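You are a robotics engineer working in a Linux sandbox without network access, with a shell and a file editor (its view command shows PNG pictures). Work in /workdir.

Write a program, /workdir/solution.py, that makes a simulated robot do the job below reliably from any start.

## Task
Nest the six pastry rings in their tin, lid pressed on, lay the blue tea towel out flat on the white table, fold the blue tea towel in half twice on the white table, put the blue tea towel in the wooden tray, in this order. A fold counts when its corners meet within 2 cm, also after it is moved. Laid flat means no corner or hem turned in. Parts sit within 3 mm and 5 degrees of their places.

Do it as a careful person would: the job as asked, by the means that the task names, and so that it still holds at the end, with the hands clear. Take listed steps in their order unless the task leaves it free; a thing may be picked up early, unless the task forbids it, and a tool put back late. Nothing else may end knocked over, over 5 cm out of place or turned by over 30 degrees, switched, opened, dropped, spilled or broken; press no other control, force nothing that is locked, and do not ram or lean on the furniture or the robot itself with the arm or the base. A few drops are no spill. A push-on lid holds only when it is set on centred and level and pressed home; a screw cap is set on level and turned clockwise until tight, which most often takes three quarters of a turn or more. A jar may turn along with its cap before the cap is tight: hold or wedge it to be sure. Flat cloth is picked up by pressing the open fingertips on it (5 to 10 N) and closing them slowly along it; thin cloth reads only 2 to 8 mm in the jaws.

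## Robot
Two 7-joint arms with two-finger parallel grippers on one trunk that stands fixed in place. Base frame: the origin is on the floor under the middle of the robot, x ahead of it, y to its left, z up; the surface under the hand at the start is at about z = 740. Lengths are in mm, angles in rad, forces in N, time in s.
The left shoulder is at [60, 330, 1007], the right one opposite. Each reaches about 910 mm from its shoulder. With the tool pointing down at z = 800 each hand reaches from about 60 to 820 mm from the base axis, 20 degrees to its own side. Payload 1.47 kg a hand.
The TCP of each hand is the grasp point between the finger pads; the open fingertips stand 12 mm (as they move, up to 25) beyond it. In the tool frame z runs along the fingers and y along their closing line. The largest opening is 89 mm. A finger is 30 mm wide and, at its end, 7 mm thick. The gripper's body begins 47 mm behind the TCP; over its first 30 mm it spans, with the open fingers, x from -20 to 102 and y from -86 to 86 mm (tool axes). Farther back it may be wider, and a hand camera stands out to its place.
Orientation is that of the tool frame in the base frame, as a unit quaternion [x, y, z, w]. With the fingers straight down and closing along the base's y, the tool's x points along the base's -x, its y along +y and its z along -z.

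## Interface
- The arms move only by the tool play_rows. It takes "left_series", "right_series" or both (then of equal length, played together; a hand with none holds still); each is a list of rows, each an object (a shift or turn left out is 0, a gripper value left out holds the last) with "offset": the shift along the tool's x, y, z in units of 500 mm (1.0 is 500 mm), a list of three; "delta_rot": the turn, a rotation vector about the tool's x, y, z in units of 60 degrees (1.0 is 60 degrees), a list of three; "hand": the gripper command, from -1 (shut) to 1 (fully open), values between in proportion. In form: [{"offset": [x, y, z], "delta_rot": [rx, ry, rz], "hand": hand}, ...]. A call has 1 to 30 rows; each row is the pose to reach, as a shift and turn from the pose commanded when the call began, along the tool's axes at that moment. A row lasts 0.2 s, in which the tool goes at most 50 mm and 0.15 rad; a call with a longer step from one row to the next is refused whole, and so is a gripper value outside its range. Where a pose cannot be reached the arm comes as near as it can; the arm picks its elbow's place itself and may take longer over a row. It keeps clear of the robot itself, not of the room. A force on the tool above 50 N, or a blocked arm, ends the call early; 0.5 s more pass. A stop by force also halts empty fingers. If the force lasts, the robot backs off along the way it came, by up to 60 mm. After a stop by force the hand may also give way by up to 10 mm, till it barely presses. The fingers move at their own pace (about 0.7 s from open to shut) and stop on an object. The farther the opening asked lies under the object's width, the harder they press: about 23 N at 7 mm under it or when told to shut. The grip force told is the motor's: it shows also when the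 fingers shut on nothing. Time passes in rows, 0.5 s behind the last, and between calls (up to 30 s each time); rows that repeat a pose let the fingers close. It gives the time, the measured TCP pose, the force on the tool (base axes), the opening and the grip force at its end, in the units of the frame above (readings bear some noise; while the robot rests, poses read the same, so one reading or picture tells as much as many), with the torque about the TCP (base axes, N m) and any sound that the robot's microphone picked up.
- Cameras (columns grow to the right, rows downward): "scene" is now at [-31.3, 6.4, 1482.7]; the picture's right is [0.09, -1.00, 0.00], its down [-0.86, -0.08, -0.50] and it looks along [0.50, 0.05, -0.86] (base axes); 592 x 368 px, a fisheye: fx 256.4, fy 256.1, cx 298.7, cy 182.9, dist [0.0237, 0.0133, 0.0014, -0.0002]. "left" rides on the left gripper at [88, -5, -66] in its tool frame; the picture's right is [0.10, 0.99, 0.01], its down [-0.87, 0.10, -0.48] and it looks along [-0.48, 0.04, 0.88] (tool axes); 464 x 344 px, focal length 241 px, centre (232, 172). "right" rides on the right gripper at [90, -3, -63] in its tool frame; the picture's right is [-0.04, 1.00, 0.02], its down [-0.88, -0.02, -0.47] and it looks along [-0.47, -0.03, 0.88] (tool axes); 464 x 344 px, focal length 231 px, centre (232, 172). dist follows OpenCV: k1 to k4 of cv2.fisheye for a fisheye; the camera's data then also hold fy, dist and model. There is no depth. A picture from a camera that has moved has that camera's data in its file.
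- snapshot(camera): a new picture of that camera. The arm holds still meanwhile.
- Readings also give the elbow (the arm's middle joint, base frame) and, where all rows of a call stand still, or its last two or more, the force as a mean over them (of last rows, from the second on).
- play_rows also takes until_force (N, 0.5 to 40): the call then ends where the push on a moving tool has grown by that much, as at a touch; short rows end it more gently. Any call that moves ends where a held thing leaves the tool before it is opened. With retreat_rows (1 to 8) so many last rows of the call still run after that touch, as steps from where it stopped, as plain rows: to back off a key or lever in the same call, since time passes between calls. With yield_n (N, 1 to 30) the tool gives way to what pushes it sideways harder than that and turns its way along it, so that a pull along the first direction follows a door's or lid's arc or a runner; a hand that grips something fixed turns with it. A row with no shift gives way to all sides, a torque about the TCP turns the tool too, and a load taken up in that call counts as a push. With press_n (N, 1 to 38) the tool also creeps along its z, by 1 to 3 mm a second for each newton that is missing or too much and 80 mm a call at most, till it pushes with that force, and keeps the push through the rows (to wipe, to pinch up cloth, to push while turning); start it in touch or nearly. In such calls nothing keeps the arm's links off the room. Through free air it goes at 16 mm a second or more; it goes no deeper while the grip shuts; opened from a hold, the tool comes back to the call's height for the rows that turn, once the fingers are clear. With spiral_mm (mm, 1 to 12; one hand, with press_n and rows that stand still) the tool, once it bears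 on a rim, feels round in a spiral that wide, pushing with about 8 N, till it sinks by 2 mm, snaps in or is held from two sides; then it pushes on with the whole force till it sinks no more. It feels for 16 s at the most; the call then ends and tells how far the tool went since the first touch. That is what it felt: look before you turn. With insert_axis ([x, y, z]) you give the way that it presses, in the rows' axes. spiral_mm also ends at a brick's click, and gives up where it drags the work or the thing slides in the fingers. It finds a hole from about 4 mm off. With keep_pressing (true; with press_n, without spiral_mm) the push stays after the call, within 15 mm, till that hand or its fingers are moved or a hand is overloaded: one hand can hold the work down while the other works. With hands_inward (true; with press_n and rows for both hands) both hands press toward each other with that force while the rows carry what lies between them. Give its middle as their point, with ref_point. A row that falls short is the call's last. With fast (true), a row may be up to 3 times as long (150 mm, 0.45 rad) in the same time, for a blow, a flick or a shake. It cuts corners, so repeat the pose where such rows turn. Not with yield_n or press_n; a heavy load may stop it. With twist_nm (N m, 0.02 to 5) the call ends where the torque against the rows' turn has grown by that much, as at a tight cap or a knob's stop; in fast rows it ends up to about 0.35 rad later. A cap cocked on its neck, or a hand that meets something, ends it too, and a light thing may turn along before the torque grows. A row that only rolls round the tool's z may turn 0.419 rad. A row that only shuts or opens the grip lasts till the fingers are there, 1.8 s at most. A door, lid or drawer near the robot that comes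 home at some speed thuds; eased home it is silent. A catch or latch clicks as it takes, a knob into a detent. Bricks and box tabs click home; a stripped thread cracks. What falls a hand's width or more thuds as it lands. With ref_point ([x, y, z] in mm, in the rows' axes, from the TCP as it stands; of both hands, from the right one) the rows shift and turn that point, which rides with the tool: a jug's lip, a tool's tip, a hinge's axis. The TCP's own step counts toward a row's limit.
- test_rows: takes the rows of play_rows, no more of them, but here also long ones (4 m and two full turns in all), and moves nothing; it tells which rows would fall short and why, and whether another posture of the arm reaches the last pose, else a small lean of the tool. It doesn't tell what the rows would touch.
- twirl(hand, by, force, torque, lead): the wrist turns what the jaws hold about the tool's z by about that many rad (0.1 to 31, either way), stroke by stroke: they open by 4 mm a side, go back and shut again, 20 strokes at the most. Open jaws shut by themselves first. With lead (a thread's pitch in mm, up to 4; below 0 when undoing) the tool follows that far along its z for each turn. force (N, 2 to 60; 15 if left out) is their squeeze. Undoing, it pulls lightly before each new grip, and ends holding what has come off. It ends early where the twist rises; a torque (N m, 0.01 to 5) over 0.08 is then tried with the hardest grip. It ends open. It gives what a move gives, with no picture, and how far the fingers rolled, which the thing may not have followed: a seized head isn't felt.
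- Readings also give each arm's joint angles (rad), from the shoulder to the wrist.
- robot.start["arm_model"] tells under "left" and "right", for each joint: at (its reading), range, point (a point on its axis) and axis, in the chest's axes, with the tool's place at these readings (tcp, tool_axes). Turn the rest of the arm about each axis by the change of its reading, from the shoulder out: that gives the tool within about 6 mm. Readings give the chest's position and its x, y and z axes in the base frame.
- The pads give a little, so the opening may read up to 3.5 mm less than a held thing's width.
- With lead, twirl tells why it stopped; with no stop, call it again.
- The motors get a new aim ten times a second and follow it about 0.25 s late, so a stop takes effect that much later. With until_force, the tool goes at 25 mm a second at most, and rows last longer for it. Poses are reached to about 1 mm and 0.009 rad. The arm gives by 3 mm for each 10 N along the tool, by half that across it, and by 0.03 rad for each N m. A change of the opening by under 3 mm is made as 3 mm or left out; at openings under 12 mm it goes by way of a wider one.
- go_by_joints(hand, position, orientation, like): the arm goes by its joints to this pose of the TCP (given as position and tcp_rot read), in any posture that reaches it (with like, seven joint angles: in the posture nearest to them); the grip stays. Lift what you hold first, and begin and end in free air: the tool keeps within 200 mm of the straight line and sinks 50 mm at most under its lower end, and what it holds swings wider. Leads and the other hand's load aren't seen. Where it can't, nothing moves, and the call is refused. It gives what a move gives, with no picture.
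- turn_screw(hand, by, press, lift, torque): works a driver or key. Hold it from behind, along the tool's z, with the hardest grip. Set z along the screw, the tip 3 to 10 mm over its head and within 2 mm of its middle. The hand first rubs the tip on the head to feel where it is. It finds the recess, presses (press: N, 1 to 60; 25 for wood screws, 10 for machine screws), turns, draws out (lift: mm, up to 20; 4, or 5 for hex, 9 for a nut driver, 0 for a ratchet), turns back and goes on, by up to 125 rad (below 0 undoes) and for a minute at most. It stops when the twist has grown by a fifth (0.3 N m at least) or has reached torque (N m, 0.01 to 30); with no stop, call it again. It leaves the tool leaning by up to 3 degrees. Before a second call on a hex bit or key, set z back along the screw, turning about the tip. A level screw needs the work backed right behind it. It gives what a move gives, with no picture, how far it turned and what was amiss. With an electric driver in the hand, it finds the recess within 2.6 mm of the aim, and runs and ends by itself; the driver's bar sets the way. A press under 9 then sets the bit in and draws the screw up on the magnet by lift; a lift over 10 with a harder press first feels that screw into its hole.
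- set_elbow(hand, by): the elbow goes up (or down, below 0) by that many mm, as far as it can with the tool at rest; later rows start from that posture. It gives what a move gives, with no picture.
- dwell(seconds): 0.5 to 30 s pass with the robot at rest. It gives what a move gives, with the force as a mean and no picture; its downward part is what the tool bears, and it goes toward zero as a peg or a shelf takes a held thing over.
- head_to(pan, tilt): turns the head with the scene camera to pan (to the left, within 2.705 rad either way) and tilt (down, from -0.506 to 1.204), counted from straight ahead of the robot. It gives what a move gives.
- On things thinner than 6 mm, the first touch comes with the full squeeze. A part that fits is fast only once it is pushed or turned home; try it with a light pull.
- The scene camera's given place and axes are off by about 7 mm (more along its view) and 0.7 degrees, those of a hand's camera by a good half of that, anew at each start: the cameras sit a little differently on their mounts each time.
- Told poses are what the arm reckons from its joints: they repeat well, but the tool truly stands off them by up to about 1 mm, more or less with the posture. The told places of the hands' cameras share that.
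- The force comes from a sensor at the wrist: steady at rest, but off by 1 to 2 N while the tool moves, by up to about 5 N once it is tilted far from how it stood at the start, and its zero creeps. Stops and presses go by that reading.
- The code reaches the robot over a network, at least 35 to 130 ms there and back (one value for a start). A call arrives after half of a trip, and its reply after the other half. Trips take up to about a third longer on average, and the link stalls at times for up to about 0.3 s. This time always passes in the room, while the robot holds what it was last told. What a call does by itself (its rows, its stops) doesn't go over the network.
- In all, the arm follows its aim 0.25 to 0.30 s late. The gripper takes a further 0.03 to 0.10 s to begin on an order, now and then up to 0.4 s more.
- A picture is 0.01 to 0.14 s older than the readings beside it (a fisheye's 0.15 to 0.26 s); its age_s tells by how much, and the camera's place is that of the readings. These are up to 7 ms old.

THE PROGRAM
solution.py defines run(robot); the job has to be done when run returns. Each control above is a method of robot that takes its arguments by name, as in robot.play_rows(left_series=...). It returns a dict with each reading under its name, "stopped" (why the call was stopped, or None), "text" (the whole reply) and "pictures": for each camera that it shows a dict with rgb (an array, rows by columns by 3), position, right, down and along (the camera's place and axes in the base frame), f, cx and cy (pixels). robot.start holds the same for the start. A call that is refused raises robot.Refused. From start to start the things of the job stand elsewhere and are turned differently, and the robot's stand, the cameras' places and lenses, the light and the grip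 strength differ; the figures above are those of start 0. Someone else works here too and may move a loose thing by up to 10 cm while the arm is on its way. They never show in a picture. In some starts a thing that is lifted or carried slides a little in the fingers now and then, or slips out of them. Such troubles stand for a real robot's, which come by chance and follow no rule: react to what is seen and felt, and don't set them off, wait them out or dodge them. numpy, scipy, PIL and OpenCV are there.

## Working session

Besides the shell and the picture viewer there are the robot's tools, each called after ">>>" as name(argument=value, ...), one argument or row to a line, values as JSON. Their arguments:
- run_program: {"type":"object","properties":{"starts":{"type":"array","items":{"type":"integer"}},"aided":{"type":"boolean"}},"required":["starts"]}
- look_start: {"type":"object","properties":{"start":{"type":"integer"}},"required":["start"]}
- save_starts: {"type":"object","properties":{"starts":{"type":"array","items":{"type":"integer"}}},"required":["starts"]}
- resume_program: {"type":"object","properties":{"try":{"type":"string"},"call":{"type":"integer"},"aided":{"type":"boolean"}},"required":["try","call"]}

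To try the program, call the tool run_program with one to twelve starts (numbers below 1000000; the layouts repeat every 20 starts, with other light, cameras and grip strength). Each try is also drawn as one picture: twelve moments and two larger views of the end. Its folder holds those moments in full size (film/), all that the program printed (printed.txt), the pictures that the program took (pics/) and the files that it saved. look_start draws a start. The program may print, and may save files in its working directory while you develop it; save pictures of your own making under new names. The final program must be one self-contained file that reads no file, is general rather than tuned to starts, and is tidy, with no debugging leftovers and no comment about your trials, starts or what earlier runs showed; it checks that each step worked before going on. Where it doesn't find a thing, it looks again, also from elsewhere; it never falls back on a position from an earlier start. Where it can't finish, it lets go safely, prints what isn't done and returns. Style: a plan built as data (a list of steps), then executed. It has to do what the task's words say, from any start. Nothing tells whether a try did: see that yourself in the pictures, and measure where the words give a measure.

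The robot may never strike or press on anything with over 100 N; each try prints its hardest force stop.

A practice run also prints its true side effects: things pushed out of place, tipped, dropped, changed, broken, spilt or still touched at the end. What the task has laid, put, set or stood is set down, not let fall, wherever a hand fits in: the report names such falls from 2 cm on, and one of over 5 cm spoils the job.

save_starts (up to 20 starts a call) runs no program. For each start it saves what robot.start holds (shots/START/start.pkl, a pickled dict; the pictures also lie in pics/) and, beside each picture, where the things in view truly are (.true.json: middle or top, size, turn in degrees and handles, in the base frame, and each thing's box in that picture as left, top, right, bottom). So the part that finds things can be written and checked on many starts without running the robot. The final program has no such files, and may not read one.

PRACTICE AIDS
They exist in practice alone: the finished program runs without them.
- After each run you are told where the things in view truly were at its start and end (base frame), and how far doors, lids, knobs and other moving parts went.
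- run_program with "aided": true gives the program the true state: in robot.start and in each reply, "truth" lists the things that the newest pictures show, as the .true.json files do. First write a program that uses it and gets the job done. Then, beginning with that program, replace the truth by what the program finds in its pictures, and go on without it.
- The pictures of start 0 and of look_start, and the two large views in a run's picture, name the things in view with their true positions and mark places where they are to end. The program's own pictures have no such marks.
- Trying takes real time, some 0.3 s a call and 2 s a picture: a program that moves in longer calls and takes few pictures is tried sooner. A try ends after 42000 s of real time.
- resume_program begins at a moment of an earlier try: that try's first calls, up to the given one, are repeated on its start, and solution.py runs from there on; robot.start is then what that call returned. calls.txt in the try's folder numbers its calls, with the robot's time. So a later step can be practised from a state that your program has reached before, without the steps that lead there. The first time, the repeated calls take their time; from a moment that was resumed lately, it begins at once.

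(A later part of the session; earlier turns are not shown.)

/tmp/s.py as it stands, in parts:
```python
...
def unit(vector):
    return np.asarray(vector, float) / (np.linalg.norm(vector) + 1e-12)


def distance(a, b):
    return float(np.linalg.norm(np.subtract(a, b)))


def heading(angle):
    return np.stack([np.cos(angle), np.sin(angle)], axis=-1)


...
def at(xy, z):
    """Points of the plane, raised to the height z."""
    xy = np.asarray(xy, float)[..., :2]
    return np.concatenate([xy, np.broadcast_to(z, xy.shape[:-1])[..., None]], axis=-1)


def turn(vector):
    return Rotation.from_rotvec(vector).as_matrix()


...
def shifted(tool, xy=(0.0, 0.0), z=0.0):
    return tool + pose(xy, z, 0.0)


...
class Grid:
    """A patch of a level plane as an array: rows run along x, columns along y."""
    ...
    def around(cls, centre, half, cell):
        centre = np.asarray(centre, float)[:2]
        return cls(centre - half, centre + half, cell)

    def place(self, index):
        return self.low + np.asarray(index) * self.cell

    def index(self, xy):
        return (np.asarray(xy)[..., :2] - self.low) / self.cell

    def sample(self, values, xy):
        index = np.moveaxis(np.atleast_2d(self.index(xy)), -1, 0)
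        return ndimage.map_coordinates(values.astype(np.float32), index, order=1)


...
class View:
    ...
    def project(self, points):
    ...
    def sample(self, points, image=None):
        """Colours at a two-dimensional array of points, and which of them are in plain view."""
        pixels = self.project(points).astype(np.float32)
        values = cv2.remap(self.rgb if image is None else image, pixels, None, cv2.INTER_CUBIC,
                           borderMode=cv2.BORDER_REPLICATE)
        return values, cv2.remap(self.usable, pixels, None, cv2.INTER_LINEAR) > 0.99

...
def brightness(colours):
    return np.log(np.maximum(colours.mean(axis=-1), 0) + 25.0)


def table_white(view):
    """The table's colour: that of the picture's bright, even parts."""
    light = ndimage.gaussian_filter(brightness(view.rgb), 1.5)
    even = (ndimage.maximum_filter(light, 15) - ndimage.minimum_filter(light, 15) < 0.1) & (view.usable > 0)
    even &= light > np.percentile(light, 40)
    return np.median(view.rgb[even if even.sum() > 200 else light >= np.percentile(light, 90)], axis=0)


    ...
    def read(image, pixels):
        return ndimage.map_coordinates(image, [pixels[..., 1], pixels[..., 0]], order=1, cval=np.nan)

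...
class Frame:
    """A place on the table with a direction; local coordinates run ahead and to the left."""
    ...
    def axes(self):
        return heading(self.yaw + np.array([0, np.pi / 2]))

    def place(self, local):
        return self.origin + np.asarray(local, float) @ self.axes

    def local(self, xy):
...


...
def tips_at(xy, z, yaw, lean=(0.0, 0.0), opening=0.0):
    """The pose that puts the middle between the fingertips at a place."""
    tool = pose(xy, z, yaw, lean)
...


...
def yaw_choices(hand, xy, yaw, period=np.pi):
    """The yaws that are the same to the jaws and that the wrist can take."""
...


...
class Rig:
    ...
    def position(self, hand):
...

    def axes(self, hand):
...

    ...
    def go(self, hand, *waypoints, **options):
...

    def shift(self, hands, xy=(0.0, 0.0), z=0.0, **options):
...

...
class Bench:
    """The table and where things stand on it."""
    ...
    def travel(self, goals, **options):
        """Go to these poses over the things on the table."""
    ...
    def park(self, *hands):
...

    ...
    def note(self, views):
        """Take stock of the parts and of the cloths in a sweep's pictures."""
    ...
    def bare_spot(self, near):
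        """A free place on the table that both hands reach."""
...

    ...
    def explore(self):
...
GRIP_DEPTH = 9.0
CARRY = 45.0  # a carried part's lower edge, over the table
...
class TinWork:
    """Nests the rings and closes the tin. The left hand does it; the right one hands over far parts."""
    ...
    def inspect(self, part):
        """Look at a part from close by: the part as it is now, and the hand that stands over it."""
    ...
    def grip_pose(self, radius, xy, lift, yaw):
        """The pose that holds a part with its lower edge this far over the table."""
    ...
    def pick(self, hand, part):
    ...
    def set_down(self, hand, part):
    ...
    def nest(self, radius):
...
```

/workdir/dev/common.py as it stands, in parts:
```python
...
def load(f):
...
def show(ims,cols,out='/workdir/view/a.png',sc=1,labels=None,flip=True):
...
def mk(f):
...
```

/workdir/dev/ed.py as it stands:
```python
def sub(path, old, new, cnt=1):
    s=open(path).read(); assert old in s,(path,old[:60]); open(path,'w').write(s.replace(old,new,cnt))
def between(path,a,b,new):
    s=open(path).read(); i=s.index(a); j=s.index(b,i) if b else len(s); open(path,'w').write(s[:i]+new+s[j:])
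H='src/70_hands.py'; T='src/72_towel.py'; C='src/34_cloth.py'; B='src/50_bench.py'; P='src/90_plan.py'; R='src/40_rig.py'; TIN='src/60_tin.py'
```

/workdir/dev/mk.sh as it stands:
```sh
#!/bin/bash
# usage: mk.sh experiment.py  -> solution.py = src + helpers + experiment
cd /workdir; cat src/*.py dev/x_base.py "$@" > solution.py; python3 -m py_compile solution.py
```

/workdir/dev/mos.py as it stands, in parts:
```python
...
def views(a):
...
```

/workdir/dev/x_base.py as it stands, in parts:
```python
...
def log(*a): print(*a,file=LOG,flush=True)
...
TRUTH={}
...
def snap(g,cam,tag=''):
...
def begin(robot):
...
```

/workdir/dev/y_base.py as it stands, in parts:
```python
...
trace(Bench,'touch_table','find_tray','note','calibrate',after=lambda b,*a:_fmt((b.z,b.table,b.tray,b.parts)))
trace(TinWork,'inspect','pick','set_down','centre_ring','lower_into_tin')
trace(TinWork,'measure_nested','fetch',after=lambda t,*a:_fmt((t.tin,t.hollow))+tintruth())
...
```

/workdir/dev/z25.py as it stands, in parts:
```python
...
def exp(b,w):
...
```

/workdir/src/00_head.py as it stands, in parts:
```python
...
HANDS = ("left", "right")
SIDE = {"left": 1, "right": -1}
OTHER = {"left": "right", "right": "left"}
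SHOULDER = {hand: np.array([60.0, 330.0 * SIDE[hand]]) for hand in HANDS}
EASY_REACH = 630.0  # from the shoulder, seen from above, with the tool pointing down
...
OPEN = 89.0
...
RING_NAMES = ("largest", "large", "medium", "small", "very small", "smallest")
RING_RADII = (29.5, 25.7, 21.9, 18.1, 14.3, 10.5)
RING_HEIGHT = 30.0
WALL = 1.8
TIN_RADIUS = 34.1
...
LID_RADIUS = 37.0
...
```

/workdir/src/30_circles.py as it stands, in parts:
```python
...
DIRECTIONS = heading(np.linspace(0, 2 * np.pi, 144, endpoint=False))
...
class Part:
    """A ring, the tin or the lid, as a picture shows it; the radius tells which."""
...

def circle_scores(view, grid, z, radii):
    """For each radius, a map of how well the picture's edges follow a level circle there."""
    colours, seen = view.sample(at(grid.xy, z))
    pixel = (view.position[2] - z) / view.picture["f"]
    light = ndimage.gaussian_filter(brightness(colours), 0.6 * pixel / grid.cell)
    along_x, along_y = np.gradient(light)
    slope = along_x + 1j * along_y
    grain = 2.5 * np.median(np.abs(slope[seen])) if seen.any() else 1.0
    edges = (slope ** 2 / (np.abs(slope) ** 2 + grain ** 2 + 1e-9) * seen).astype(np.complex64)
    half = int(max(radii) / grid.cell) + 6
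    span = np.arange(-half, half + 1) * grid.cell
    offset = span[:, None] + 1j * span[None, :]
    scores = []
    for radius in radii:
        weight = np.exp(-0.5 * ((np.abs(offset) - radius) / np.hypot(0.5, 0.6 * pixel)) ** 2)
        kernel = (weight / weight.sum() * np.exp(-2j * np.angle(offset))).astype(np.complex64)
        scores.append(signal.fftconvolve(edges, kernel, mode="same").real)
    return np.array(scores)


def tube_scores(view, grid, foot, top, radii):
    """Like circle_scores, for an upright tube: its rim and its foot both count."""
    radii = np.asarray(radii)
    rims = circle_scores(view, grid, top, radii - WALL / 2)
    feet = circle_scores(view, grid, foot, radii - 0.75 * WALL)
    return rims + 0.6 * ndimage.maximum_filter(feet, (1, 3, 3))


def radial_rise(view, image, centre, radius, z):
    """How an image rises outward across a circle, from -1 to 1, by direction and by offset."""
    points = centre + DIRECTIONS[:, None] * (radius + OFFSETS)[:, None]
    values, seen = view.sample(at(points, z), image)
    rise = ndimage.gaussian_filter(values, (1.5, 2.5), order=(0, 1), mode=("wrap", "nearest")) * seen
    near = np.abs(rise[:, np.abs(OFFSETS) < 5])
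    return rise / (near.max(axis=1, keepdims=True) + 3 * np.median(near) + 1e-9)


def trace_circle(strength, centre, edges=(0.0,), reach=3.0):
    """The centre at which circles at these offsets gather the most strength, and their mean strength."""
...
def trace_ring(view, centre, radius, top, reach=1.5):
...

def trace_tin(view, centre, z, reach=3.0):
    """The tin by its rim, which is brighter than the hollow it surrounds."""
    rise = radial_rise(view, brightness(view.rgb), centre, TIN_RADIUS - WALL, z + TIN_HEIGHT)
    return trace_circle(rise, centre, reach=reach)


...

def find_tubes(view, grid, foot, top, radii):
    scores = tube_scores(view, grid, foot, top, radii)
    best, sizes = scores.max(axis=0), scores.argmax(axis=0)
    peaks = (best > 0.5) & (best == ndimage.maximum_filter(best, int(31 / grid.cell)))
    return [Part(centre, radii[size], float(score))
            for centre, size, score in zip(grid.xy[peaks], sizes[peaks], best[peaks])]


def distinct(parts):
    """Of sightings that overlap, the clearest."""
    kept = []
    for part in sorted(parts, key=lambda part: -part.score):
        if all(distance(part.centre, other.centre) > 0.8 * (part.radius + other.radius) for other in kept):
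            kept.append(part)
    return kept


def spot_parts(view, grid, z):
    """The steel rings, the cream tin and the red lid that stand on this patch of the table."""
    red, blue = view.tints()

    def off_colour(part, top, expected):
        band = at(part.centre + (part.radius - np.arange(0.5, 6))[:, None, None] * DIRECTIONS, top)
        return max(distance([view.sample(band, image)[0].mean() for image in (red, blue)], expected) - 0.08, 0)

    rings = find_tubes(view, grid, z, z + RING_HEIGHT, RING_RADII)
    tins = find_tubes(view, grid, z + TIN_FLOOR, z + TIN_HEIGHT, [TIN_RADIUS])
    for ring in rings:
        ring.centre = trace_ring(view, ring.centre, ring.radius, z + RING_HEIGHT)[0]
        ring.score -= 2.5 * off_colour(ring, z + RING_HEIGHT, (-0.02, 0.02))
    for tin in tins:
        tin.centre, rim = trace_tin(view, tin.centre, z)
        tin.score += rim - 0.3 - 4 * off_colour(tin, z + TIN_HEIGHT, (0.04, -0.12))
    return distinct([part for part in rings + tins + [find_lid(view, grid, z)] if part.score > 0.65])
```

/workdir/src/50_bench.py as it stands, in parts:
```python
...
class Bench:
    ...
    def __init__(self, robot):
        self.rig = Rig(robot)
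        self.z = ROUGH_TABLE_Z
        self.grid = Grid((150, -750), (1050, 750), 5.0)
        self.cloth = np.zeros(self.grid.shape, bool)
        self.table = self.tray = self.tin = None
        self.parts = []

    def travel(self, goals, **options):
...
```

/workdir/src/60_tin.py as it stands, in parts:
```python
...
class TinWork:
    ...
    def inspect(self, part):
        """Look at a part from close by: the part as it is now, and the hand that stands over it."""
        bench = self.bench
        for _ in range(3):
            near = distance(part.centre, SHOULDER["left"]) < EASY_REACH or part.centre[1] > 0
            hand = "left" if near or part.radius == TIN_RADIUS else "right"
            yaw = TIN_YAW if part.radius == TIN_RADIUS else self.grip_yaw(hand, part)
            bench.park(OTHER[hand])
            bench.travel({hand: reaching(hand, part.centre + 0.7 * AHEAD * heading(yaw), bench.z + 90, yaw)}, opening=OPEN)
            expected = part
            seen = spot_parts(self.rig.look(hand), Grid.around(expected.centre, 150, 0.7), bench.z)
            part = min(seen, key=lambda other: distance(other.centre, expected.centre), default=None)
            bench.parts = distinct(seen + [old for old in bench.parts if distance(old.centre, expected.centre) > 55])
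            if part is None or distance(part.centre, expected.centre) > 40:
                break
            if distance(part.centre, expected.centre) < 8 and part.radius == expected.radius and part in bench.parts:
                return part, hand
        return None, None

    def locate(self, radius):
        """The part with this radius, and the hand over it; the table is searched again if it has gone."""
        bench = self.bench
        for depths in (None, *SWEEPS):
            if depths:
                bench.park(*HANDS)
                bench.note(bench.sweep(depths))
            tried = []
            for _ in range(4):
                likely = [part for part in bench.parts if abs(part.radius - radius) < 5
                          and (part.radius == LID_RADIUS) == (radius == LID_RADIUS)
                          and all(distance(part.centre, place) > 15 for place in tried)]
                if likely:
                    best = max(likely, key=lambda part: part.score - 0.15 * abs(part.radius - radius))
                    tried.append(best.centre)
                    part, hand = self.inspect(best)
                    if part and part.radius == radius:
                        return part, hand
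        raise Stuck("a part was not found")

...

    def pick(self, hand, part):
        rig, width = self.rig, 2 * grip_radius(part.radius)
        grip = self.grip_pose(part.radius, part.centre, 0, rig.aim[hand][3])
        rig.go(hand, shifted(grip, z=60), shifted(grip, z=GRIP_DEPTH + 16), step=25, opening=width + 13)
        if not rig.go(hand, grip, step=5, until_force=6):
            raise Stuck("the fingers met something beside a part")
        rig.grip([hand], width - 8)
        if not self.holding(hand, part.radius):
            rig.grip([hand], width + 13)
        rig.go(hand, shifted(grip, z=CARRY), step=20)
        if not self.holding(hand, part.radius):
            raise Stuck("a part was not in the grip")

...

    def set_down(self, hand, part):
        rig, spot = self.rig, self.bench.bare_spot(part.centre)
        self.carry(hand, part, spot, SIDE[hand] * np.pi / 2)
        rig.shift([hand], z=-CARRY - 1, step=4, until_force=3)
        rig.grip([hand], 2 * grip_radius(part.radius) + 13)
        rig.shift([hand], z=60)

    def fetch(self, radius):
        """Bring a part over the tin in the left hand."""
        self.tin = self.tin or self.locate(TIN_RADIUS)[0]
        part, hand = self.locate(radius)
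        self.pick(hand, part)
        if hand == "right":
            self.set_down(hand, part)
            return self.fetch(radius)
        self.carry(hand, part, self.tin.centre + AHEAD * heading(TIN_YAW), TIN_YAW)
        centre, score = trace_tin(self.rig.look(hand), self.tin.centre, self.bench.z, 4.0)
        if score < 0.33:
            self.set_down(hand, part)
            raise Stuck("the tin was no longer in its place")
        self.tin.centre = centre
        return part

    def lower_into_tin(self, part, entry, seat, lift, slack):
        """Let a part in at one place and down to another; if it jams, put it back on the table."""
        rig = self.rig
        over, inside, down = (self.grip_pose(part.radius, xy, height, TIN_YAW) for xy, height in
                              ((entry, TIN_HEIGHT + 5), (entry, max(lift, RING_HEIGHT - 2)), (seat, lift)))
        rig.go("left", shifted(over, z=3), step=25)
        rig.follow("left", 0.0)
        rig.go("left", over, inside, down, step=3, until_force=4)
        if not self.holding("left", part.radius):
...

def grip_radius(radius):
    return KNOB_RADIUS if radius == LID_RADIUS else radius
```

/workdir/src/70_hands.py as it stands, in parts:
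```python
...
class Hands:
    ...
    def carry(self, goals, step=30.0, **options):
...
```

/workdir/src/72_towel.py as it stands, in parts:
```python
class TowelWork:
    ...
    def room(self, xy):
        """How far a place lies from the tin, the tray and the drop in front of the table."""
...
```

```bash
cd /workdir && cat > dev/t31.py <<'E'
exec(open('/workdir/dev/common.py').read())
from multiprocessing import Pool
RN={n+' pastry ring':r for n,r in zip(RING_NAMES,RING_RADII)}; RN['ring tin']=TIN_RADIUS; RN['tin lid']=LID_RADIUS
def sweep(d):
    fs=sorted(glob.glob(d+'/snap*.pkl')); fs=[f for f in fs if 'inspect' not in f and 'calib' not in f and 'tray' not in f and 'scene' not in f][:12]
    V=[mk(f) for f in fs]; T={}
    for v in V: T.update(v[1])
    z=T['white table']['top'][2]; parts=[]; t0=time.time()
    for cam in HANDS:
        vs=[v[0] for v,f in zip(V,fs) if cam in f]; w=np.median([table_white(v) for v in vs],axis=0)
        for v in vs:
            v.white=w; parts+=spot_parts(v,Grid.around(v.position[:2]+110*unit(v.axes[2,:2]),230,1.0),z)
    parts=distinct(parts); o=d[5:]+' '
    for n,r in RN.items():
        if n not in T: o+=' ?'; continue
        p=min(parts,key=lambda p:distance(p.centre,T[n]['centre'][:2]))
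        if distance(p.centre,T[n]['centre'][:2])<20: parts.remove(p); o+=' %.1f%s'%(p.score,'' if p.radius==r else '(r%d!=%d)'%(p.radius,r))
        else: o+=' MISS%d'%r
    return o+' false '+' '.join('%d:%.1f'%(p.radius,p.score) for p in parts)+' %.0fs'%(time.time()-t0)
def insp(f):
    d=pickle.load(open(f,'rb'))
    if d.get('mount') is None or not d['truth']: return []
    v,T,now=mk(f); cam=f.split('snap_')[1].split('_')[1]
    if 'white table' not in T: return []
    z=T['white table']['top'][2]; ax=Rotation.from_quat(now[cam+'_tcp_rot']).as_matrix(); c=np.array(now[cam+'_position'][:2])+35*unit(ax[:2,0])
    near=[(r,T[n]) for n,r in RN.items() if n in T and distance(T[n]['centre'][:2],c)<20]
    P=[p for p in spot_parts(v,Grid.around(c,90,0.7),z) if distance(p.centre,c)<25]
    if not near: return [(f,0,P[0].radius,P[0].score,0)] if P else []
    r,t=max(near,key=lambda x:x[0])
    return [(f,r*(-1 if t['tilt'] else 1),P[0].radius if P else 0,P[0].score if P else 0,distance(P[0].centre,t['centre'][:2]) if P else 0)]
if __name__=='__main__':
    D=[d for d in sorted(glob.glob('runs/0[3-9]*')) if d[5:8] in('036','051','065','075')]
    for o in Pool(2).map(sweep,D): print(o)
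    if len(sys.argv)>1:
        R=sum(Pool(2).map(insp,sorted(glob.glob('runs/*/snap*inspect.pkl'))),[])
        print(len(R),'bad',[(x[0][5:27],x[1],x[2],round(x[3],2)) for x in R if x[1]!=x[2] and not(x[1]<0 and x[2]==0)])
        for r in RN.values(): print(r,np.percentile([x[3] for x in R if x[1]==x[2]==r],[0,5,50,100]).round(2),round(max(x[4] for x in R if x[1]==x[2]==r),1))
E
OMP_NUM_THREADS=1 python3 dev/t31.py > /tmp/old.txt; grep -c . /tmp/old.txt; grep -o -E "MISS|!=" /tmp/old.txt | sort | uniq -c; grep -o -E " [0-9]+:[01]\.[0-9]" /tmp/old.txt | wc -l; tail -3 /tmp/old.txt
python3 - <<'E'
exec(open('dev/ed.py').read())
F='src/30_circles.py'
between(F,'def find_tubes','def distinct','''def find_tubes(view, grid, foot, top, radii):
    scores = tube_scores(view, grid, foot, top, radii)
    best = ndimage.maximum_filter(scores, (1, int(31 / grid.cell), int(31 / grid.cell)))
    peaks = np.argwhere((scores > 0.5) & (scores == best) & (scores > best.max(axis=0) - 0.25))
    return [Part(grid.place(index), radii[size], float(scores[size][tuple(index)])) for size, *index in peaks]


''')
sub(F,'def trace_tin(','''def hollow_darkness(view, ring, z):
    """How clearly the table shows dark through a ring: between its near rim and its far foot."""
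    near_side = DIRECTIONS @ (ring.centre - view.position[:2]) < 0
    rise = radial_rise(view, brightness(view.rgb), ring.centre, ring.radius - WALL, z + RING_HEIGHT * near_side[:, None])
    return trace_circle(rise, ring.centre, reach=1.5)[1]


def trace_tin(''')
sub(F,'''        ring.centre = trace_ring(view, ring.centre, ring.radius, z + RING_HEIGHT)[0]
        ring.score -= 2.5 * off_colour''','''        ring.centre, rim = trace_ring(view, ring.centre, ring.radius, z + RING_HEIGHT)
        ring.score += rim + hollow_darkness(view, ring, z) - 0.9 - 2.5 * off_colour''')
sub(F,'tin.centre, rim = trace_tin(view, tin.centre, z)\n        tin.score += rim - 0.3 -','tin.centre, rim = trace_tin(view, trace_tin(view, tin.centre, z, 7.0)[0], z)\n        tin.score += rim -')
E
grep -n "def distinct" -B3 -A2 src/30_circles.py; OMP_NUM_THREADS=1 python3 dev/t31.py 1
```

```text
28
      3 !=
34
075_start61  1.3 1.0 1.2 1.2 1.1 1.2 1.1 1.1 false  3s
075_start63  1.2 1.3 1.2 1.1 1.3 0.9 1.7 1.5 false 10:0.7 3s
075_start65  1.3 1.3 1.2 1.2 1.1 1.1 1.7 1.5 false 18:0.7 10:0.7 3s
112-    return [Part(grid.place(index), radii[size], float(scores[size][tuple(index)])) for size, *index in peaks]
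113-
114-
115:def distinct(parts):
116-    """Of sightings that overlap, the clearest."""
117-    kept = []
036_start0  1.6 1.1 1.2 1.3 1.3 0.9 1.5 1.2 false  4s
036_start12  1.7 1.6 1.7 1.5 1.8 1.1 1.7 1.0 false 34:0.7 4s
036_start18  1.5 1.3 1.3 1.2 1.3 1.2 1.8 0.9 false  4s
036_start3  1.6 1.6 1.5 1.5 1.2 1.1 1.9 1.4 false  5s
036_start5  1.8 1.6 1.5 1.6 1.3 1.2 1.9 1.3 false  3s
036_start7  1.7 1.6 1.7 1.6 1.5 1.3 1.9 1.2 false  4s
051_start1  1.3 1.5 1.5 1.6 1.4 1.0 1.5 1.4 false  6s
051_start10  1.5 1.5 1.6 1.5 1.6 1.5 1.8 1.5 false  4s
051_start11  1.6 1.7 1.7 1.8 1.1 1.6 1.9 1.5 false  4s
051_start12  1.7 1.6 1.7 1.5 1.7 1.1 1.6 1.0 false 34:0.7 34:0.7 4s
051_start5  1.8 1.6 1.4 1.6 1.4 1.2 1.9 1.3 false  3s
051_start8  1.0 1.0 1.4 1.2 1.2 1.3 1.7 1.1 false  4s
065_start30  1.3 1.4 1.5 1.3 1.4 1.3 2.0 1.4 false  5s
065_start31  1.5 1.7 1.7 1.5 1.2 1.5 1.9 1.4 false 10:0.7 5s
065_start32  1.6 1.7 1.6 1.6 1.1 1.4 1.9 1.3 false  4s
065_start35  1.6 1.6 1.7 1.6 1.5 1.4 1.8 1.4 false  6s
065_start41  1.6 1.6 1.7 1.4 1.6 1.4 1.8 1.4 false  5s
065_start43  1.7 1.7 1.5 1.2 1.1 1.1 1.8 0.9 false  5s
065_start45  1.3 1.3 1.1 1.2 1.2 1.3 1.9 1.1 false  5s
065_start47  1.5 1.6 1.3 1.5 1.5 1.2 1.9 1.2 false  5s
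075_start48  1.5 1.2 1.6 1.3 1.4 1.1 1.9 1.2 false  5s
075_start50  1.4 1.5 1.6 1.3 1.2 1.5 1.6 1.5 false  4s
075_start51  1.6 1.7 1.8 1.6 1.5 1.6 2.0 1.5 false 10:0.7 5s
075_start52  1.5 1.7 1.5 1.4 1.5 1.2 1.7 1.1 false  5s
075_start55  1.1 1.5 0.9 1.4 1.2 1.0 1.6 1.2 false 10:0.7 5s
075_start61  1.7 1.1 1.6 1.2 1.1 1.5 1.4 1.1 false  4s
075_start63  1.7 1.8 1.7 1.5 1.5 1.0 2.0 1.5 false  5s
075_start65  1.7 1.6 1.4 1.5 1.4 1.2 2.0 1.5 false  4s
577 bad [('029_start5/snap_024_le', -29.5, 29.5, 1.18), ('036_start3/snap_038_le', 10.5, 0, 0), ('051_start1/snap_023_le', -29.5, 29.5, 1.43), ('065_start45/snap_025_l', -29.5, 29.5, 1.05), ('075_start55/snap_027_r', 29.5, 0, 0)]
29.5 [0.66 0.81 1.21 1.65] 2.3
25.7 [0.8  0.94 1.2  1.7 ] 2.4
21.9 [0.98 1.08 1.29 1.78] 1.6
18.1 [0.92 1.07 1.38 1.7 ] 1.6
14.3 [0.85 1.08 1.34 1.63] 1.8
10.5 [0.76 1.05 1.35 1.63] 2.0
34.1 [1.44 1.46 1.83 1.98] 1.9
37.0 [1.39 1.44 1.61 1.76] 2.3
```

```bash
cd /workdir && sed -i 's/if part.score > 0.65\]/if part.score > 0.55]/' src/30_circles.py && cat > dev/t32.py <<'E'
exec(open('/workdir/dev/common.py').read())
ims=[];lab=[]
for d,name in (('runs/075_start63','very small pastry ring'),('runs/051_start1','smallest pastry ring')):
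    n=0
    for f in sorted(glob.glob(d+'/snap*.pkl')):
        if 'scene' in f: continue
        v,T,now=mk(f); t=T.get(name)
        if t and t['tilt']>60:
            c=np.array(t['centre']); p=v.project(c)
            if 40<p[0]<424 and 40<p[1]<304 and distance(c,v.position)<330 and n<10:
                x,y=p.astype(int); ims.append(v.rgb[y-40:y+40,x-40:x+40]); lab.append(f.split('snap_')[1][:8]+' %d'%distance(c,v.position)); n+=1
                if n==1: print(t)
show(ims,7,sc=2.6,labels=lab,flip=False)
E
python3 dev/t32.py
```

```text
{'name': 'very small pastry ring', 'centre': [306.0, 217.0, 752.0], 'size': [29.0, 29.0, 30.0], 'yaw': 111.0, 'tilt': 90, 'foot_top_z': [734.0, 770.0]}
{'name': 'smallest pastry ring', 'centre': [342.0, -63.0, 758.0], 'size': [21.0, 21.0, 30.0], 'yaw': 70.0, 'tilt': 90, 'foot_top_z': [745.0, 770.0]}
```

View /workdir/view/a.png

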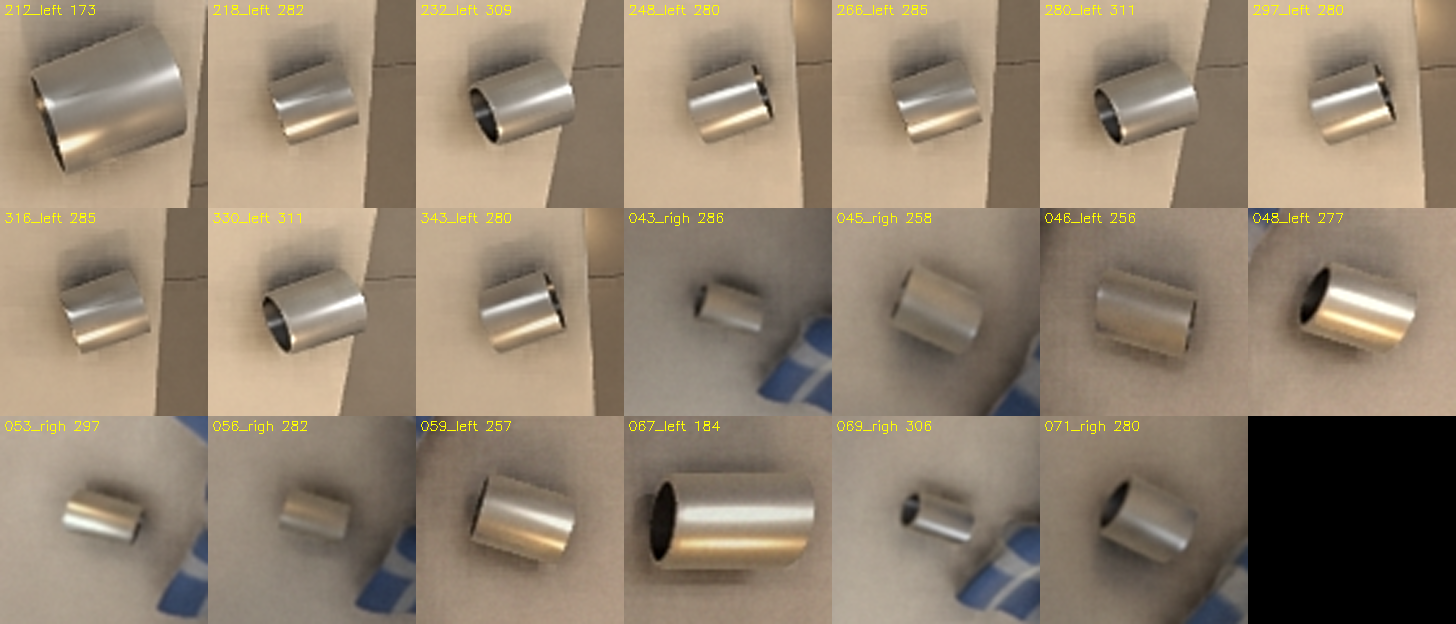

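```bash
cd /workdir && python3 - <<'E'
exec(open('dev/ed.py').read())
F='src/30_circles.py'
between(F,'def circle_scores','def tube_scores','''def edge_scores(view, grid, z, shapes):
    """For each level shape, a map of how well the picture's edges follow it there.

    A shape takes complex offsets from its middle; it gives their distance from its outline and the outline's normal.
    """
    colours, seen = view.sample(at(grid.xy, z))
    pixel = (view.position[2] - z) / view.picture["f"]
    light = ndimage.gaussian_filter(brightness(colours), 0.6 * pixel / grid.cell)
    along_x, along_y = np.gradient(light)
    slope = along_x + 1j * along_y
    grain = 2.5 * np.median(np.abs(slope[seen])) if seen.any() else 1.0
    edges = (slope ** 2 / (np.abs(slope) ** 2 + grain ** 2 + 1e-9) * seen).astype(np.complex64)
    span = np.arange(-round(40 / grid.cell), round(40 / grid.cell) + 1) * grid.cell
    scores = []
    for shape in shapes:
        off, normal = shape(span[:, None] + 1j * span)
        weight = np.exp(-0.5 * (off / np.hypot(0.5, 0.6 * pixel)) ** 2)
        kernel = (weight / weight.sum() * np.exp(-2j * normal)).astype(np.complex64)
        scores.append(signal.fftconvolve(edges, kernel, mode="same").real)
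    return np.array(scores)


def circle(radius, offset):
    return np.abs(offset) - radius, np.angle(offset)


def two_lines(normal, apart, length, offset):
    turned = offset * np.exp(-1j * normal)
    return (np.abs(turned.real) - apart / 2) / 1.5 + 100 * (np.abs(turned.imag) > length / 2), normal


''')
sub(F,'''    """Like circle_scores, for an upright tube: its rim and its foot both count."""
    radii = np.asarray(radii)
    rims = circle_scores(view, grid, top, radii - WALL / 2)
    feet = circle_scores(view, grid, foot, radii - 0.75 * WALL)
''','''    """Like edge_scores, for upright tubes: the rim and the foot both count."""
    rims = edge_scores(view, grid, top, [partial(circle, radius - WALL / 2) for radius in radii])
    feet = edge_scores(view, grid, foot, [partial(circle, radius - 0.75 * WALL) for radius in radii])
''')
sub(F,'def distinct(parts):','''def find_toppled(view, grid, z, radius, free):
    """The best match, among the free cells, for a ring that lies on its side; and the yaw of its axis."""
    yaws = np.arange(0, np.pi, np.pi / 16)
    ends = edge_scores(view, grid, z + 1.75 * radius, [partial(two_lines, yaw, RING_HEIGHT, 1.8 * radius) for yaw in yaws])
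    sides = edge_scores(view, grid, z + radius, [partial(two_lines, yaw + np.pi / 2, 2 * radius, RING_HEIGHT) for yaw in yaws])
    scores = np.minimum(ends, sides) * free
    yaw, *index = np.unravel_index(scores.argmax(), scores.shape)
    return Part(grid.place(index), radius, float(scores.max())), yaws[yaw]


def distinct(parts):''')
E
cat > dev/t33.py <<'E'
exec(open('/workdir/dev/common.py').read())
from multiprocessing import Pool
import re
class R: pass
def one(a):
    d,fs,name,r=a
    V=[mk(f) for f in fs]; T={}
    for v in V: T.update(v[1])
    b=Bench.__new__(Bench); b.z=T['white table']['top'][2]; b.grid=Grid((150,-750),(1050,750),5.0)
    l=[l for l in open(d+'/log.txt') if l.startswith('< note')][-1]; m=re.findall(r'Frame\(\[(.*?), (.*?)\] (.*?)\)',l)
    b.table,b.tray=[Frame(np.array([float(x),float(y)]),np.radians(float(w))) for x,y,w in m[:2]]
    b.note({'left':[v[0] for v in V],'right':[]}); c=T[name]['centre'][:2] if name in T else (0,0); o=[]; t0=time.time()
    for v,_,_ in V:
        g=Grid.around(v.position[:2]+110*unit(v.axes[2,:2]),200,1.2); free=(b.room(g.xy)>r-2)&(b.table.local(g.xy)[...,0]>0)
        p,y=find_toppled(v,g,b.z,r,free); o.append((round(p.score,2),round(distance(p.centre,c)),round(np.degrees(y))))
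    return fs[0][5:27]+' %s %.0fs '%(sorted(o)[::-1][:5],time.time()-t0)+str([(p.radius,round(p.score,2)) for p in b.parts])
if __name__=='__main__':
    A=[]
    for d,name,r,n0 in (('runs/075_start63','very small pastry ring',14.3,210),('runs/051_start1','smallest pastry ring',10.5,40)):
        L=open(d+'/log.txt').read().split('\n')
        for i,l in enumerate(L):
            if l.startswith('< note') and 'snap' in L[i-1]:
                n=int(L[i-1].split()[2])
                if n>n0 and sum(a[0]==d for a in A)<4: A.append((d,[glob.glob(d+'/snap_%03d*'%k)[0] for k in range(n-11,n+1)],name,r))
    for o in Pool(2).map(one,A): print(o)
E
OMP_NUM_THREADS=1 python3 dev/t33.py
```

```text
075_start63/snap_216_l [(0.37, 24, 11), (0.36, 334, 0), (0.36, 30, 11), (0.32, 334, 0), (0.3, 35, 11)] 1s [(34.1, 1.82), (37.0, 1.54), (10.5, 1.04), (21.9, 0.57)]
075_start63/snap_230_l [(0.55, 11, 34), (0.34, 38, 11), (0.33, 319, 0), (0.32, 314, 56), (0.32, 259, 135)] 1s [(34.1, 1.74), (37.0, 1.4), (10.5, 1.23)]
075_start63/snap_246_l [(0.55, 17, 11), (0.38, 17, 169), (0.32, 401, 112), (0.29, 385, 56), (0.28, 192, 68)] 1s [(34.1, 1.76), (37.0, 1.36), (10.5, 1.25), (34.1, 0.67)]
075_start63/snap_264_l [(0.39, 30, 11), (0.39, 27, 11), (0.34, 333, 169), (0.33, 334, 0), (0.3, 406, 101)] 1s [(34.1, 1.81), (37.0, 1.53), (10.5, 1.17), (21.9, 0.56)]
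051_start1/snap_042_le [(0.49, 11, 146), (0.45, 11, 169), (0.43, 403, 90), (0.35, 3, 158), (0.34, 405, 90)] 1s [(34.1, 1.55), (37.0, 1.36)]
051_start1/snap_055_le [(0.42, 1, 158), (0.41, 265, 0), (0.41, 67, 79), (0.4, 10, 158), (0.39, 458, 0)] 1s [(34.1, 1.52), (37.0, 1.31)]
051_start1/snap_068_le [(0.58, 12, 146), (0.44, 478, 90), (0.43, 417, 90), (0.41, 11, 0), (0.4, 72, 101)] 1s [(34.1, 1.51), (37.0, 1.27)]
051_start1/snap_084_le [(0.54, 7, 169), (0.44, 12, 146), (0.43, 403, 90), (0.34, 402, 90), (0.31, 267, 90)] 1s [(34.1, 1.59), (37.0, 1.34)]
```

```bash
cd /workdir && python3 - <<'E'
s=open('dev/t33.py').read()
a=s.index("    for v,_,_ in V:\n        g=Grid"); b=s.index("if __name__")
s=s[:a]+'''    g=Grid((150,-600),(900,600),2.0); E=[]
    free=(b.room(g.xy)>6)&(b.table.local(g.xy)[...,0]>8)
    for v,_,_ in V:
        L=brightness(v.rgb); e=ndimage.gaussian_gradient_magnitude(L,1.2).astype(np.float32); val,seen=v.sample(at(g.xy,b.z+5),e)
        seen&=np.linalg.norm(g.xy-v.position[:2],axis=-1)<260
        E.append(np.where(ndimage.minimum_filter(seen,11),ndimage.gaussian_filter(np.minimum(val,0.04)*free,4),np.nan))
    E=np.array(E); n=np.isfinite(E).sum(0); M=np.nan_to_num(E,nan=9).min(0)*(n>0)
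    pk=np.argwhere((M==ndimage.maximum_filter(M,25))&(M>0.003)); o=sorted([(round(float(M[tuple(p)])*1e3,1),round(distance(g.place(p),c)),int(n[tuple(p)])) for p in pk])[::-1]
    return fs[0][5:27]+' %s %.0fs '%(o[:5],time.time()-t0),M
'''+s[b:].replace("for o in Pool(2).map(one,A): print(o)","O=Pool(2).map(one,A)\n    for o in O: print(o[0])\n    show([o[1]*9000 for o in O],4,sc=0.6)")
open('dev/t34.py','w').write(s)
E
OMP_NUM_THREADS=1 python3 dev/t34.py
```

```text
075_start63/snap_216_l [(30.0, 416, 2), (27.7, 307, 4), (22.2, 297, 1), (21.7, 631, 1), (21.5, 258, 2)] 0s 
075_start63/snap_230_l [(33.8, 11, 1), (27.0, 307, 4), (24.3, 434, 3), (23.3, 416, 4), (23.0, 186, 1)] 0s 
075_start63/snap_246_l [(32.7, 4, 1), (29.4, 412, 2), (27.7, 302, 4), (24.4, 603, 1), (24.2, 625, 1)] 0s 
075_start63/snap_264_l [(30.1, 416, 2), (27.2, 307, 4), (22.6, 459, 2), (21.6, 639, 1), (21.3, 296, 1)] 0s 
051_start1/snap_042_le [(27.9, 426, 1), (25.1, 12, 6), (24.4, 249, 3), (24.0, 239, 2), (22.6, 145, 4)] 0s 
051_start1/snap_055_le [(28.1, 7, 4), (26.5, 263, 4), (23.1, 241, 4), (22.7, 553, 1), (22.7, 393, 1)] 0s 
051_start1/snap_068_le [(29.8, 8, 6), (26.5, 317, 1), (26.2, 391, 1), (25.6, 258, 3), (25.1, 239, 2)] 0s 
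051_start1/snap_084_le [(28.8, 427, 1), (25.8, 239, 2), (25.2, 12, 6), (25.1, 263, 3), (23.4, 542, 1)] 0s 
```

View /workdir/view/a.png

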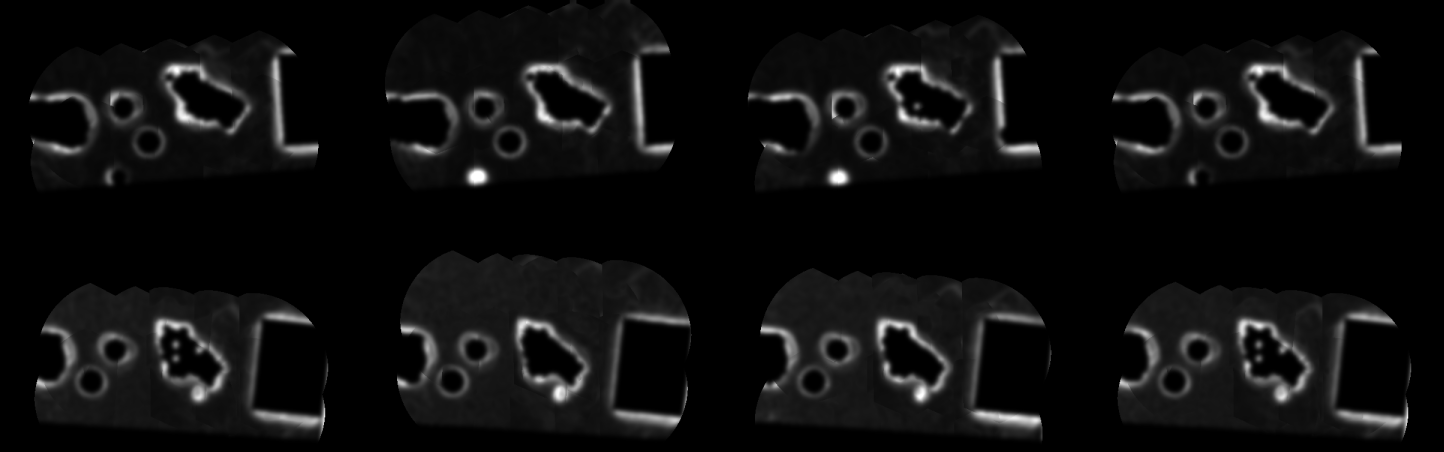

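```bash
cd /workdir && python3 - <<'E'
exec(open('dev/ed.py').read())
import re
F='src/30_circles.py'
old=open('src_bak075/30_circles.py').read()
between(F,'def edge_scores','def radial_rise',old[old.index('def circle_scores'):old.index('def radial_rise')])
between(F,'def circle_scores','    half = int(max','''def edge_field(light, seen):
    """Edges as complex numbers: twice the angle of their normal, and a strength up to 1."""
    along_rows, along_columns = np.gradient(light)
    slope = along_rows + 1j * along_columns
    grain = 2.5 * np.median(np.abs(slope[seen])) if seen.any() else 1.0
    return (slope ** 2 / (np.abs(slope) ** 2 + grain ** 2 + 1e-9) * seen).astype(np.complex64)


def circle_scores(view, grid, z, radii):
    """For each radius, a map of how well the picture's edges follow a level circle there."""
    colours, seen = view.sample(at(grid.xy, z))
    pixel = (view.position[2] - z) / view.picture["f"]
    edges = edge_field(ndimage.gaussian_filter(brightness(colours), 0.6 * pixel / grid.cell), seen)
''')
between(F,'def find_toppled','def distinct','''def find_toppled(views, places, z, radius):
    """Of these places, the one that looks most like a ring lying on its side; and the yaw of its axis."""
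    arch = radius * (heading(np.linspace(0, np.pi, 7)) + (0, 1))
    points = np.array([[(along, *point) for along in (-out, out) for point in arch] for out in (RING_HEIGHT / 2, 7)])
    ways = np.stack([np.cross(points[0] - (0, 0, radius), (1, 0, 0)) / radius, np.tile((1, 0, 0), (2 * len(arch), 1))])
    yaws = np.arange(0, np.pi, np.pi / 16)
    scores, looks = np.zeros((len(yaws), len(places), 2)), np.full((len(places), 1), 0.3)
    for view in views:
        edges = edge_field(ndimage.gaussian_filter(brightness(view.rgb), 1.0), view.usable > 0)
        seen = view.sample(at(places[None], z))[1][0] & (np.linalg.norm(places - view.position[:2], axis=1) < 240)
        looks[seen] += 1
        for score, yaw in zip(scores, yaws):
            pixels, onward = (view.project(at(places[seen], z)[:, None, None] + model @ turn([0, 0, -yaw]))
                              for model in (points, points + ways))
            found = ndimage.map_coordinates(edges, (pixels[..., 1], pixels[..., 0]), order=0)
            score[seen] -= (found * np.exp(-2j * np.angle((onward - pixels) @ (1j, 1)))).real.mean(axis=-1)
    scores = (scores / looks).min(axis=-1)
    yaw, place = np.unravel_index(scores.argmax(), scores.shape)
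    return Part(places[place], radius, float(scores.max())), yaws[yaw]


''')
sub(F,'part.score > 0.55','part.score > 0.6')
s=open('dev/t33.py').read()
a=s.index("    for v,_,_ in V:\n        g=Grid"); b=s.index("if __name__")
s=s[:a]+'''    P=b.grid.xy.reshape(-1,2); P=P[(b.room(P)>r-5)&(b.table.local(P)[:,0]>0)]; vs=[v[0] for v in V]
    for Q in (P,P[np.linalg.norm(P-c,axis=1)>40]):
        p,y=find_toppled(vs,Q[:32000],b.z,r); q,y=find_toppled(vs,Grid.around(p.centre,12,1.).xy.reshape(-1,2),b.z,r)
        o.append((round(p.score,2),round(distance(p.centre,c)),round(q.score,2),(q.centre-c).round().tolist(),round(np.degrees(y))))
    return fs[0][5:27]+' %s %.0fs %d'%(o,time.time()-t0,len(P))
'''+s[b:]
open('dev/t35.py','w').write(s)
E
OMP_NUM_THREADS=1 python3 dev/t35.py
```

```text
075_start63/snap_216_l [(0.27, 15, 0.42, [2.0, -2.0], 22), (0.18, 669, 0.27, [387.0, -548.0], 34)] 5s 39014
075_start63/snap_230_l [(0.36, 8, 0.51, [3.0, -4.0], 22), (0.19, 43, 0.21, [7.0, -39.0], 169)] 5s 38992
075_start63/snap_246_l [(0.35, 17, 0.37, [3.0, -17.0], 169), (0.18, 57, 0.19, [-18.0, -53.0], 124)] 4s 38848
075_start63/snap_264_l [(0.31, 3, 0.34, [2.0, -2.0], 22), (0.21, 669, 0.28, [387.0, -549.0], 45)] 5s 39019
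051_start1/snap_042_le [(0.29, 416, 0.29, [-151.0, -387.0], 79), (0.29, 416, 0.29, [-151.0, -387.0], 79)] 4s 44810
051_start1/snap_055_le [(0.33, 3, 0.38, [1.0, 3.0], 158), (0.2, 551, 0.21, [215.0, 508.0], 56)] 5s 44755
051_start1/snap_068_le [(0.26, 397, 0.3, [-83.0, -388.0], 101), (0.26, 397, 0.3, [-83.0, -388.0], 101)] 4s 44613
051_start1/snap_084_le [(0.28, 416, 0.29, [-151.0, -386.0], 79), (0.28, 416, 0.29, [-151.0, -386.0], 79)] 4s 44805
```

```bash
cd /workdir && python3 - <<'E'
s=open('dev/t35.py').read()
s=s.replace("P=b.grid.xy.reshape(-1,2)","P=Grid.around(np.add(c,(31.2,21.2)),200,2.5).xy.reshape(-1,2)").replace("[:,0]>0)","[:,0]>5)")
s+='''
    for f,name,r in (('runs/075_start63/snap_212*','very small pastry ring',14.3),('runs/051_start1/snap_067*','smallest pastry ring',10.5)):
        v,T,_=mk(glob.glob(f)[0]); c=T[name]['centre'][:2]; p,y=find_toppled([v],Grid.around(c,25,1.).xy.reshape(-1,2),T['white table']['top'][2],r); print(p.centre-c,p.score,np.degrees(y))
'''
open('dev/t35.py','w').write(s)
E
OMP_NUM_THREADS=1 python3 dev/t35.py
```

```text
075_start63/snap_216_l [(0.36, 2, 0.4, [2.0, -2.0], 22), (0.17, 43, 0.17, [11.0, -41.0], 11)] 5s 12130
075_start63/snap_230_l [(0.39, 5, 0.52, [3.0, -4.0], 22), (0.19, 180, 0.19, [-21.0, 179.0], 68)] 3s 12155
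075_start63/snap_246_l [(0.4, 4, 0.43, [0.0, -3.0], 22), (0.18, 55, 0.2, [-9.0, -53.0], 0)] 4s 11981
075_start63/snap_264_l [(0.37, 2, 0.37, [1.0, -1.0], 22), (0.15, 223, 0.19, [109.0, 196.0], 90)] 5s 12116
051_start1/snap_042_le [(0.34, 4, 0.36, [1.0, 3.0], 158), (0.3, 254, 0.3, [223.0, 121.0], 90)] 9s 19392
051_start1/snap_055_le [(0.36, 4, 0.37, [-1.0, -2.0], 169), (0.18, 247, 0.22, [219.0, 123.0], 22)] 8s 19345
051_start1/snap_068_le [(0.31, 2, 0.35, [0.0, 1.0], 158), (0.29, 209, 0.29, [206.0, 34.0], 169)] 8s 19266
051_start1/snap_084_le [(0.31, 254, 0.31, [224.0, 121.0], 90), (0.31, 254, 0.31, [224.0, 121.0], 90)] 9s 19372
[ 2. -5.] 0.4215531987009534 22.5
[ 0. -2.] 0.38037791795759923 157.5
```

```bash
cd /workdir && python3 - <<'E'
exec(open('dev/ed.py').read())
sub(TIN,'''        self.tin = None
        self.hollow''','''        self.tin = None
        self.handled = None  # the part that was last picked up
        self.hollow''')
sub(TIN,'''            near = distance(part.centre, SHOULDER["left"]) < EASY_REACH or part.centre[1] > 0
            hand = "left" if near or part.radius == TIN_RADIUS else "right"
''','''            hand = hand_for(part)
''')
sub(TIN,'''def grip_radius(radius):''','''def hand_for(part):
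    near = distance(part.centre, SHOULDER["left"]) < EASY_REACH or part.centre[1] > 0
    return "left" if near or part.radius == TIN_RADIUS else "right"


def grip_radius(radius):''')
sub(TIN,'''                bench.note(bench.sweep(depths))
''','''                views = bench.sweep(depths)
                bench.note(views)
                missing = all(part.radius != radius or part.score < 0.8 for part in bench.parts)
                if missing and self.handled and self.handled.radius == radius:
                    self.stand_up(self.handled, views["left"] + views["right"])
''')
between(TIN,'    def pick(self','        if not rig.go(hand, grip','''    def pick(self, hand, part, grip, gap=13.0):
        rig, width, self.handled = self.rig, 2 * grip_radius(part.radius), part
        rig.go(hand, shifted(grip, z=60), shifted(grip, z=GRIP_DEPTH + 16), step=25, opening=width + gap)
''')
between(TIN,'    def set_down(self','    def fetch','''    def set_down(self, hand, part):
        self.carry(hand, part, self.bench.bare_spot(part.centre), SIDE[hand] * np.pi / 2)
        self.land(hand, part)

    def land(self, hand, part):
        self.rig.shift([hand], z=-CARRY - 1, step=4, until_force=3)
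        self.rig.grip([hand], 2 * grip_radius(part.radius) + 13)
        self.rig.shift([hand], z=60)

    def stand_up(self, ring, views):
        """If a ring lies on its side near where it was lost, take it with leaning fingers and swing it upright."""
        bench = self.bench
        for half, cell in ((160, 2.5), (8, 1.0)):
            places = Grid.around(ring.centre, half, cell).xy.reshape(-1, 2)
            free = (bench.room(places) > ring.radius - 5) & (bench.table.local(places)[:, 0] > 5)
            ring, axis = find_toppled(views, places[free], bench.z, ring.radius)
        if ring.score < 0.27:
            return
        hand, width = hand_for(ring), 2 * ring.radius
        yaw = min(yaw_choices(hand, ring.centre, axis),
                  key=lambda yaw: abs(distance(ring.centre - 100 * heading(yaw), SHOULDER[hand]) - 430))
        grip = tips_at(ring.centre - 2 * heading(yaw), bench.z + max(ring.radius - 8, 8), yaw, 0.38 * heading(yaw), width)
        bench.park(OTHER[hand])
        bench.travel({hand: shifted(grip, z=70)}, opening=OPEN)
        self.pick(hand, ring, grip, 24)
        ring.centre, yaw = bench.bare_spot(ring.centre), SIDE[hand] * np.pi / 2
        bench.travel({hand: tips_at(ring.centre, bench.z + CARRY + 13, yaw, -heading(yaw), width)}, step=25)
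        self.land(hand, ring)
        bench.parts.append(ring)

''')
sub(TIN,'        self.pick(hand, part)\n','        self.pick(hand, part, self.grip_pose(radius, part.centre, 0, self.rig.aim[hand][3]))\n')
E
sed -i "s/trace(TinWork,'inspect','pick',/trace(None,'find_toppled'); trace(TinWork,'inspect','pick','stand_up','land',/" dev/y_base.py
cat > dev/y7.py <<'E'
def run(robot):
    begin(robot); b=Bench(robot); b.explore(); t=TinWork(b); R=14.3 if b.table.yaw>0 else 10.5
    t.handled=Part(np.array((347.,234) if R>11 else (380.,-20)),R,1)
    land=t.land
    def l2(hand,part):
        snap(b.rig,hand,'land0'); land(hand,part); snap(b.rig,hand,'land1'); print([(n,x['centre'],x['tilt']) for n,x in TRUTH.items() if 'small' in n])
    t.land=l2
    try: t.nest(R)
    except Stuck as e: log('STUCK',e); print('STUCK',e)
E
bash dev/mk.sh dev/y_base.py dev/y7.py
```

```text
(no output)
```

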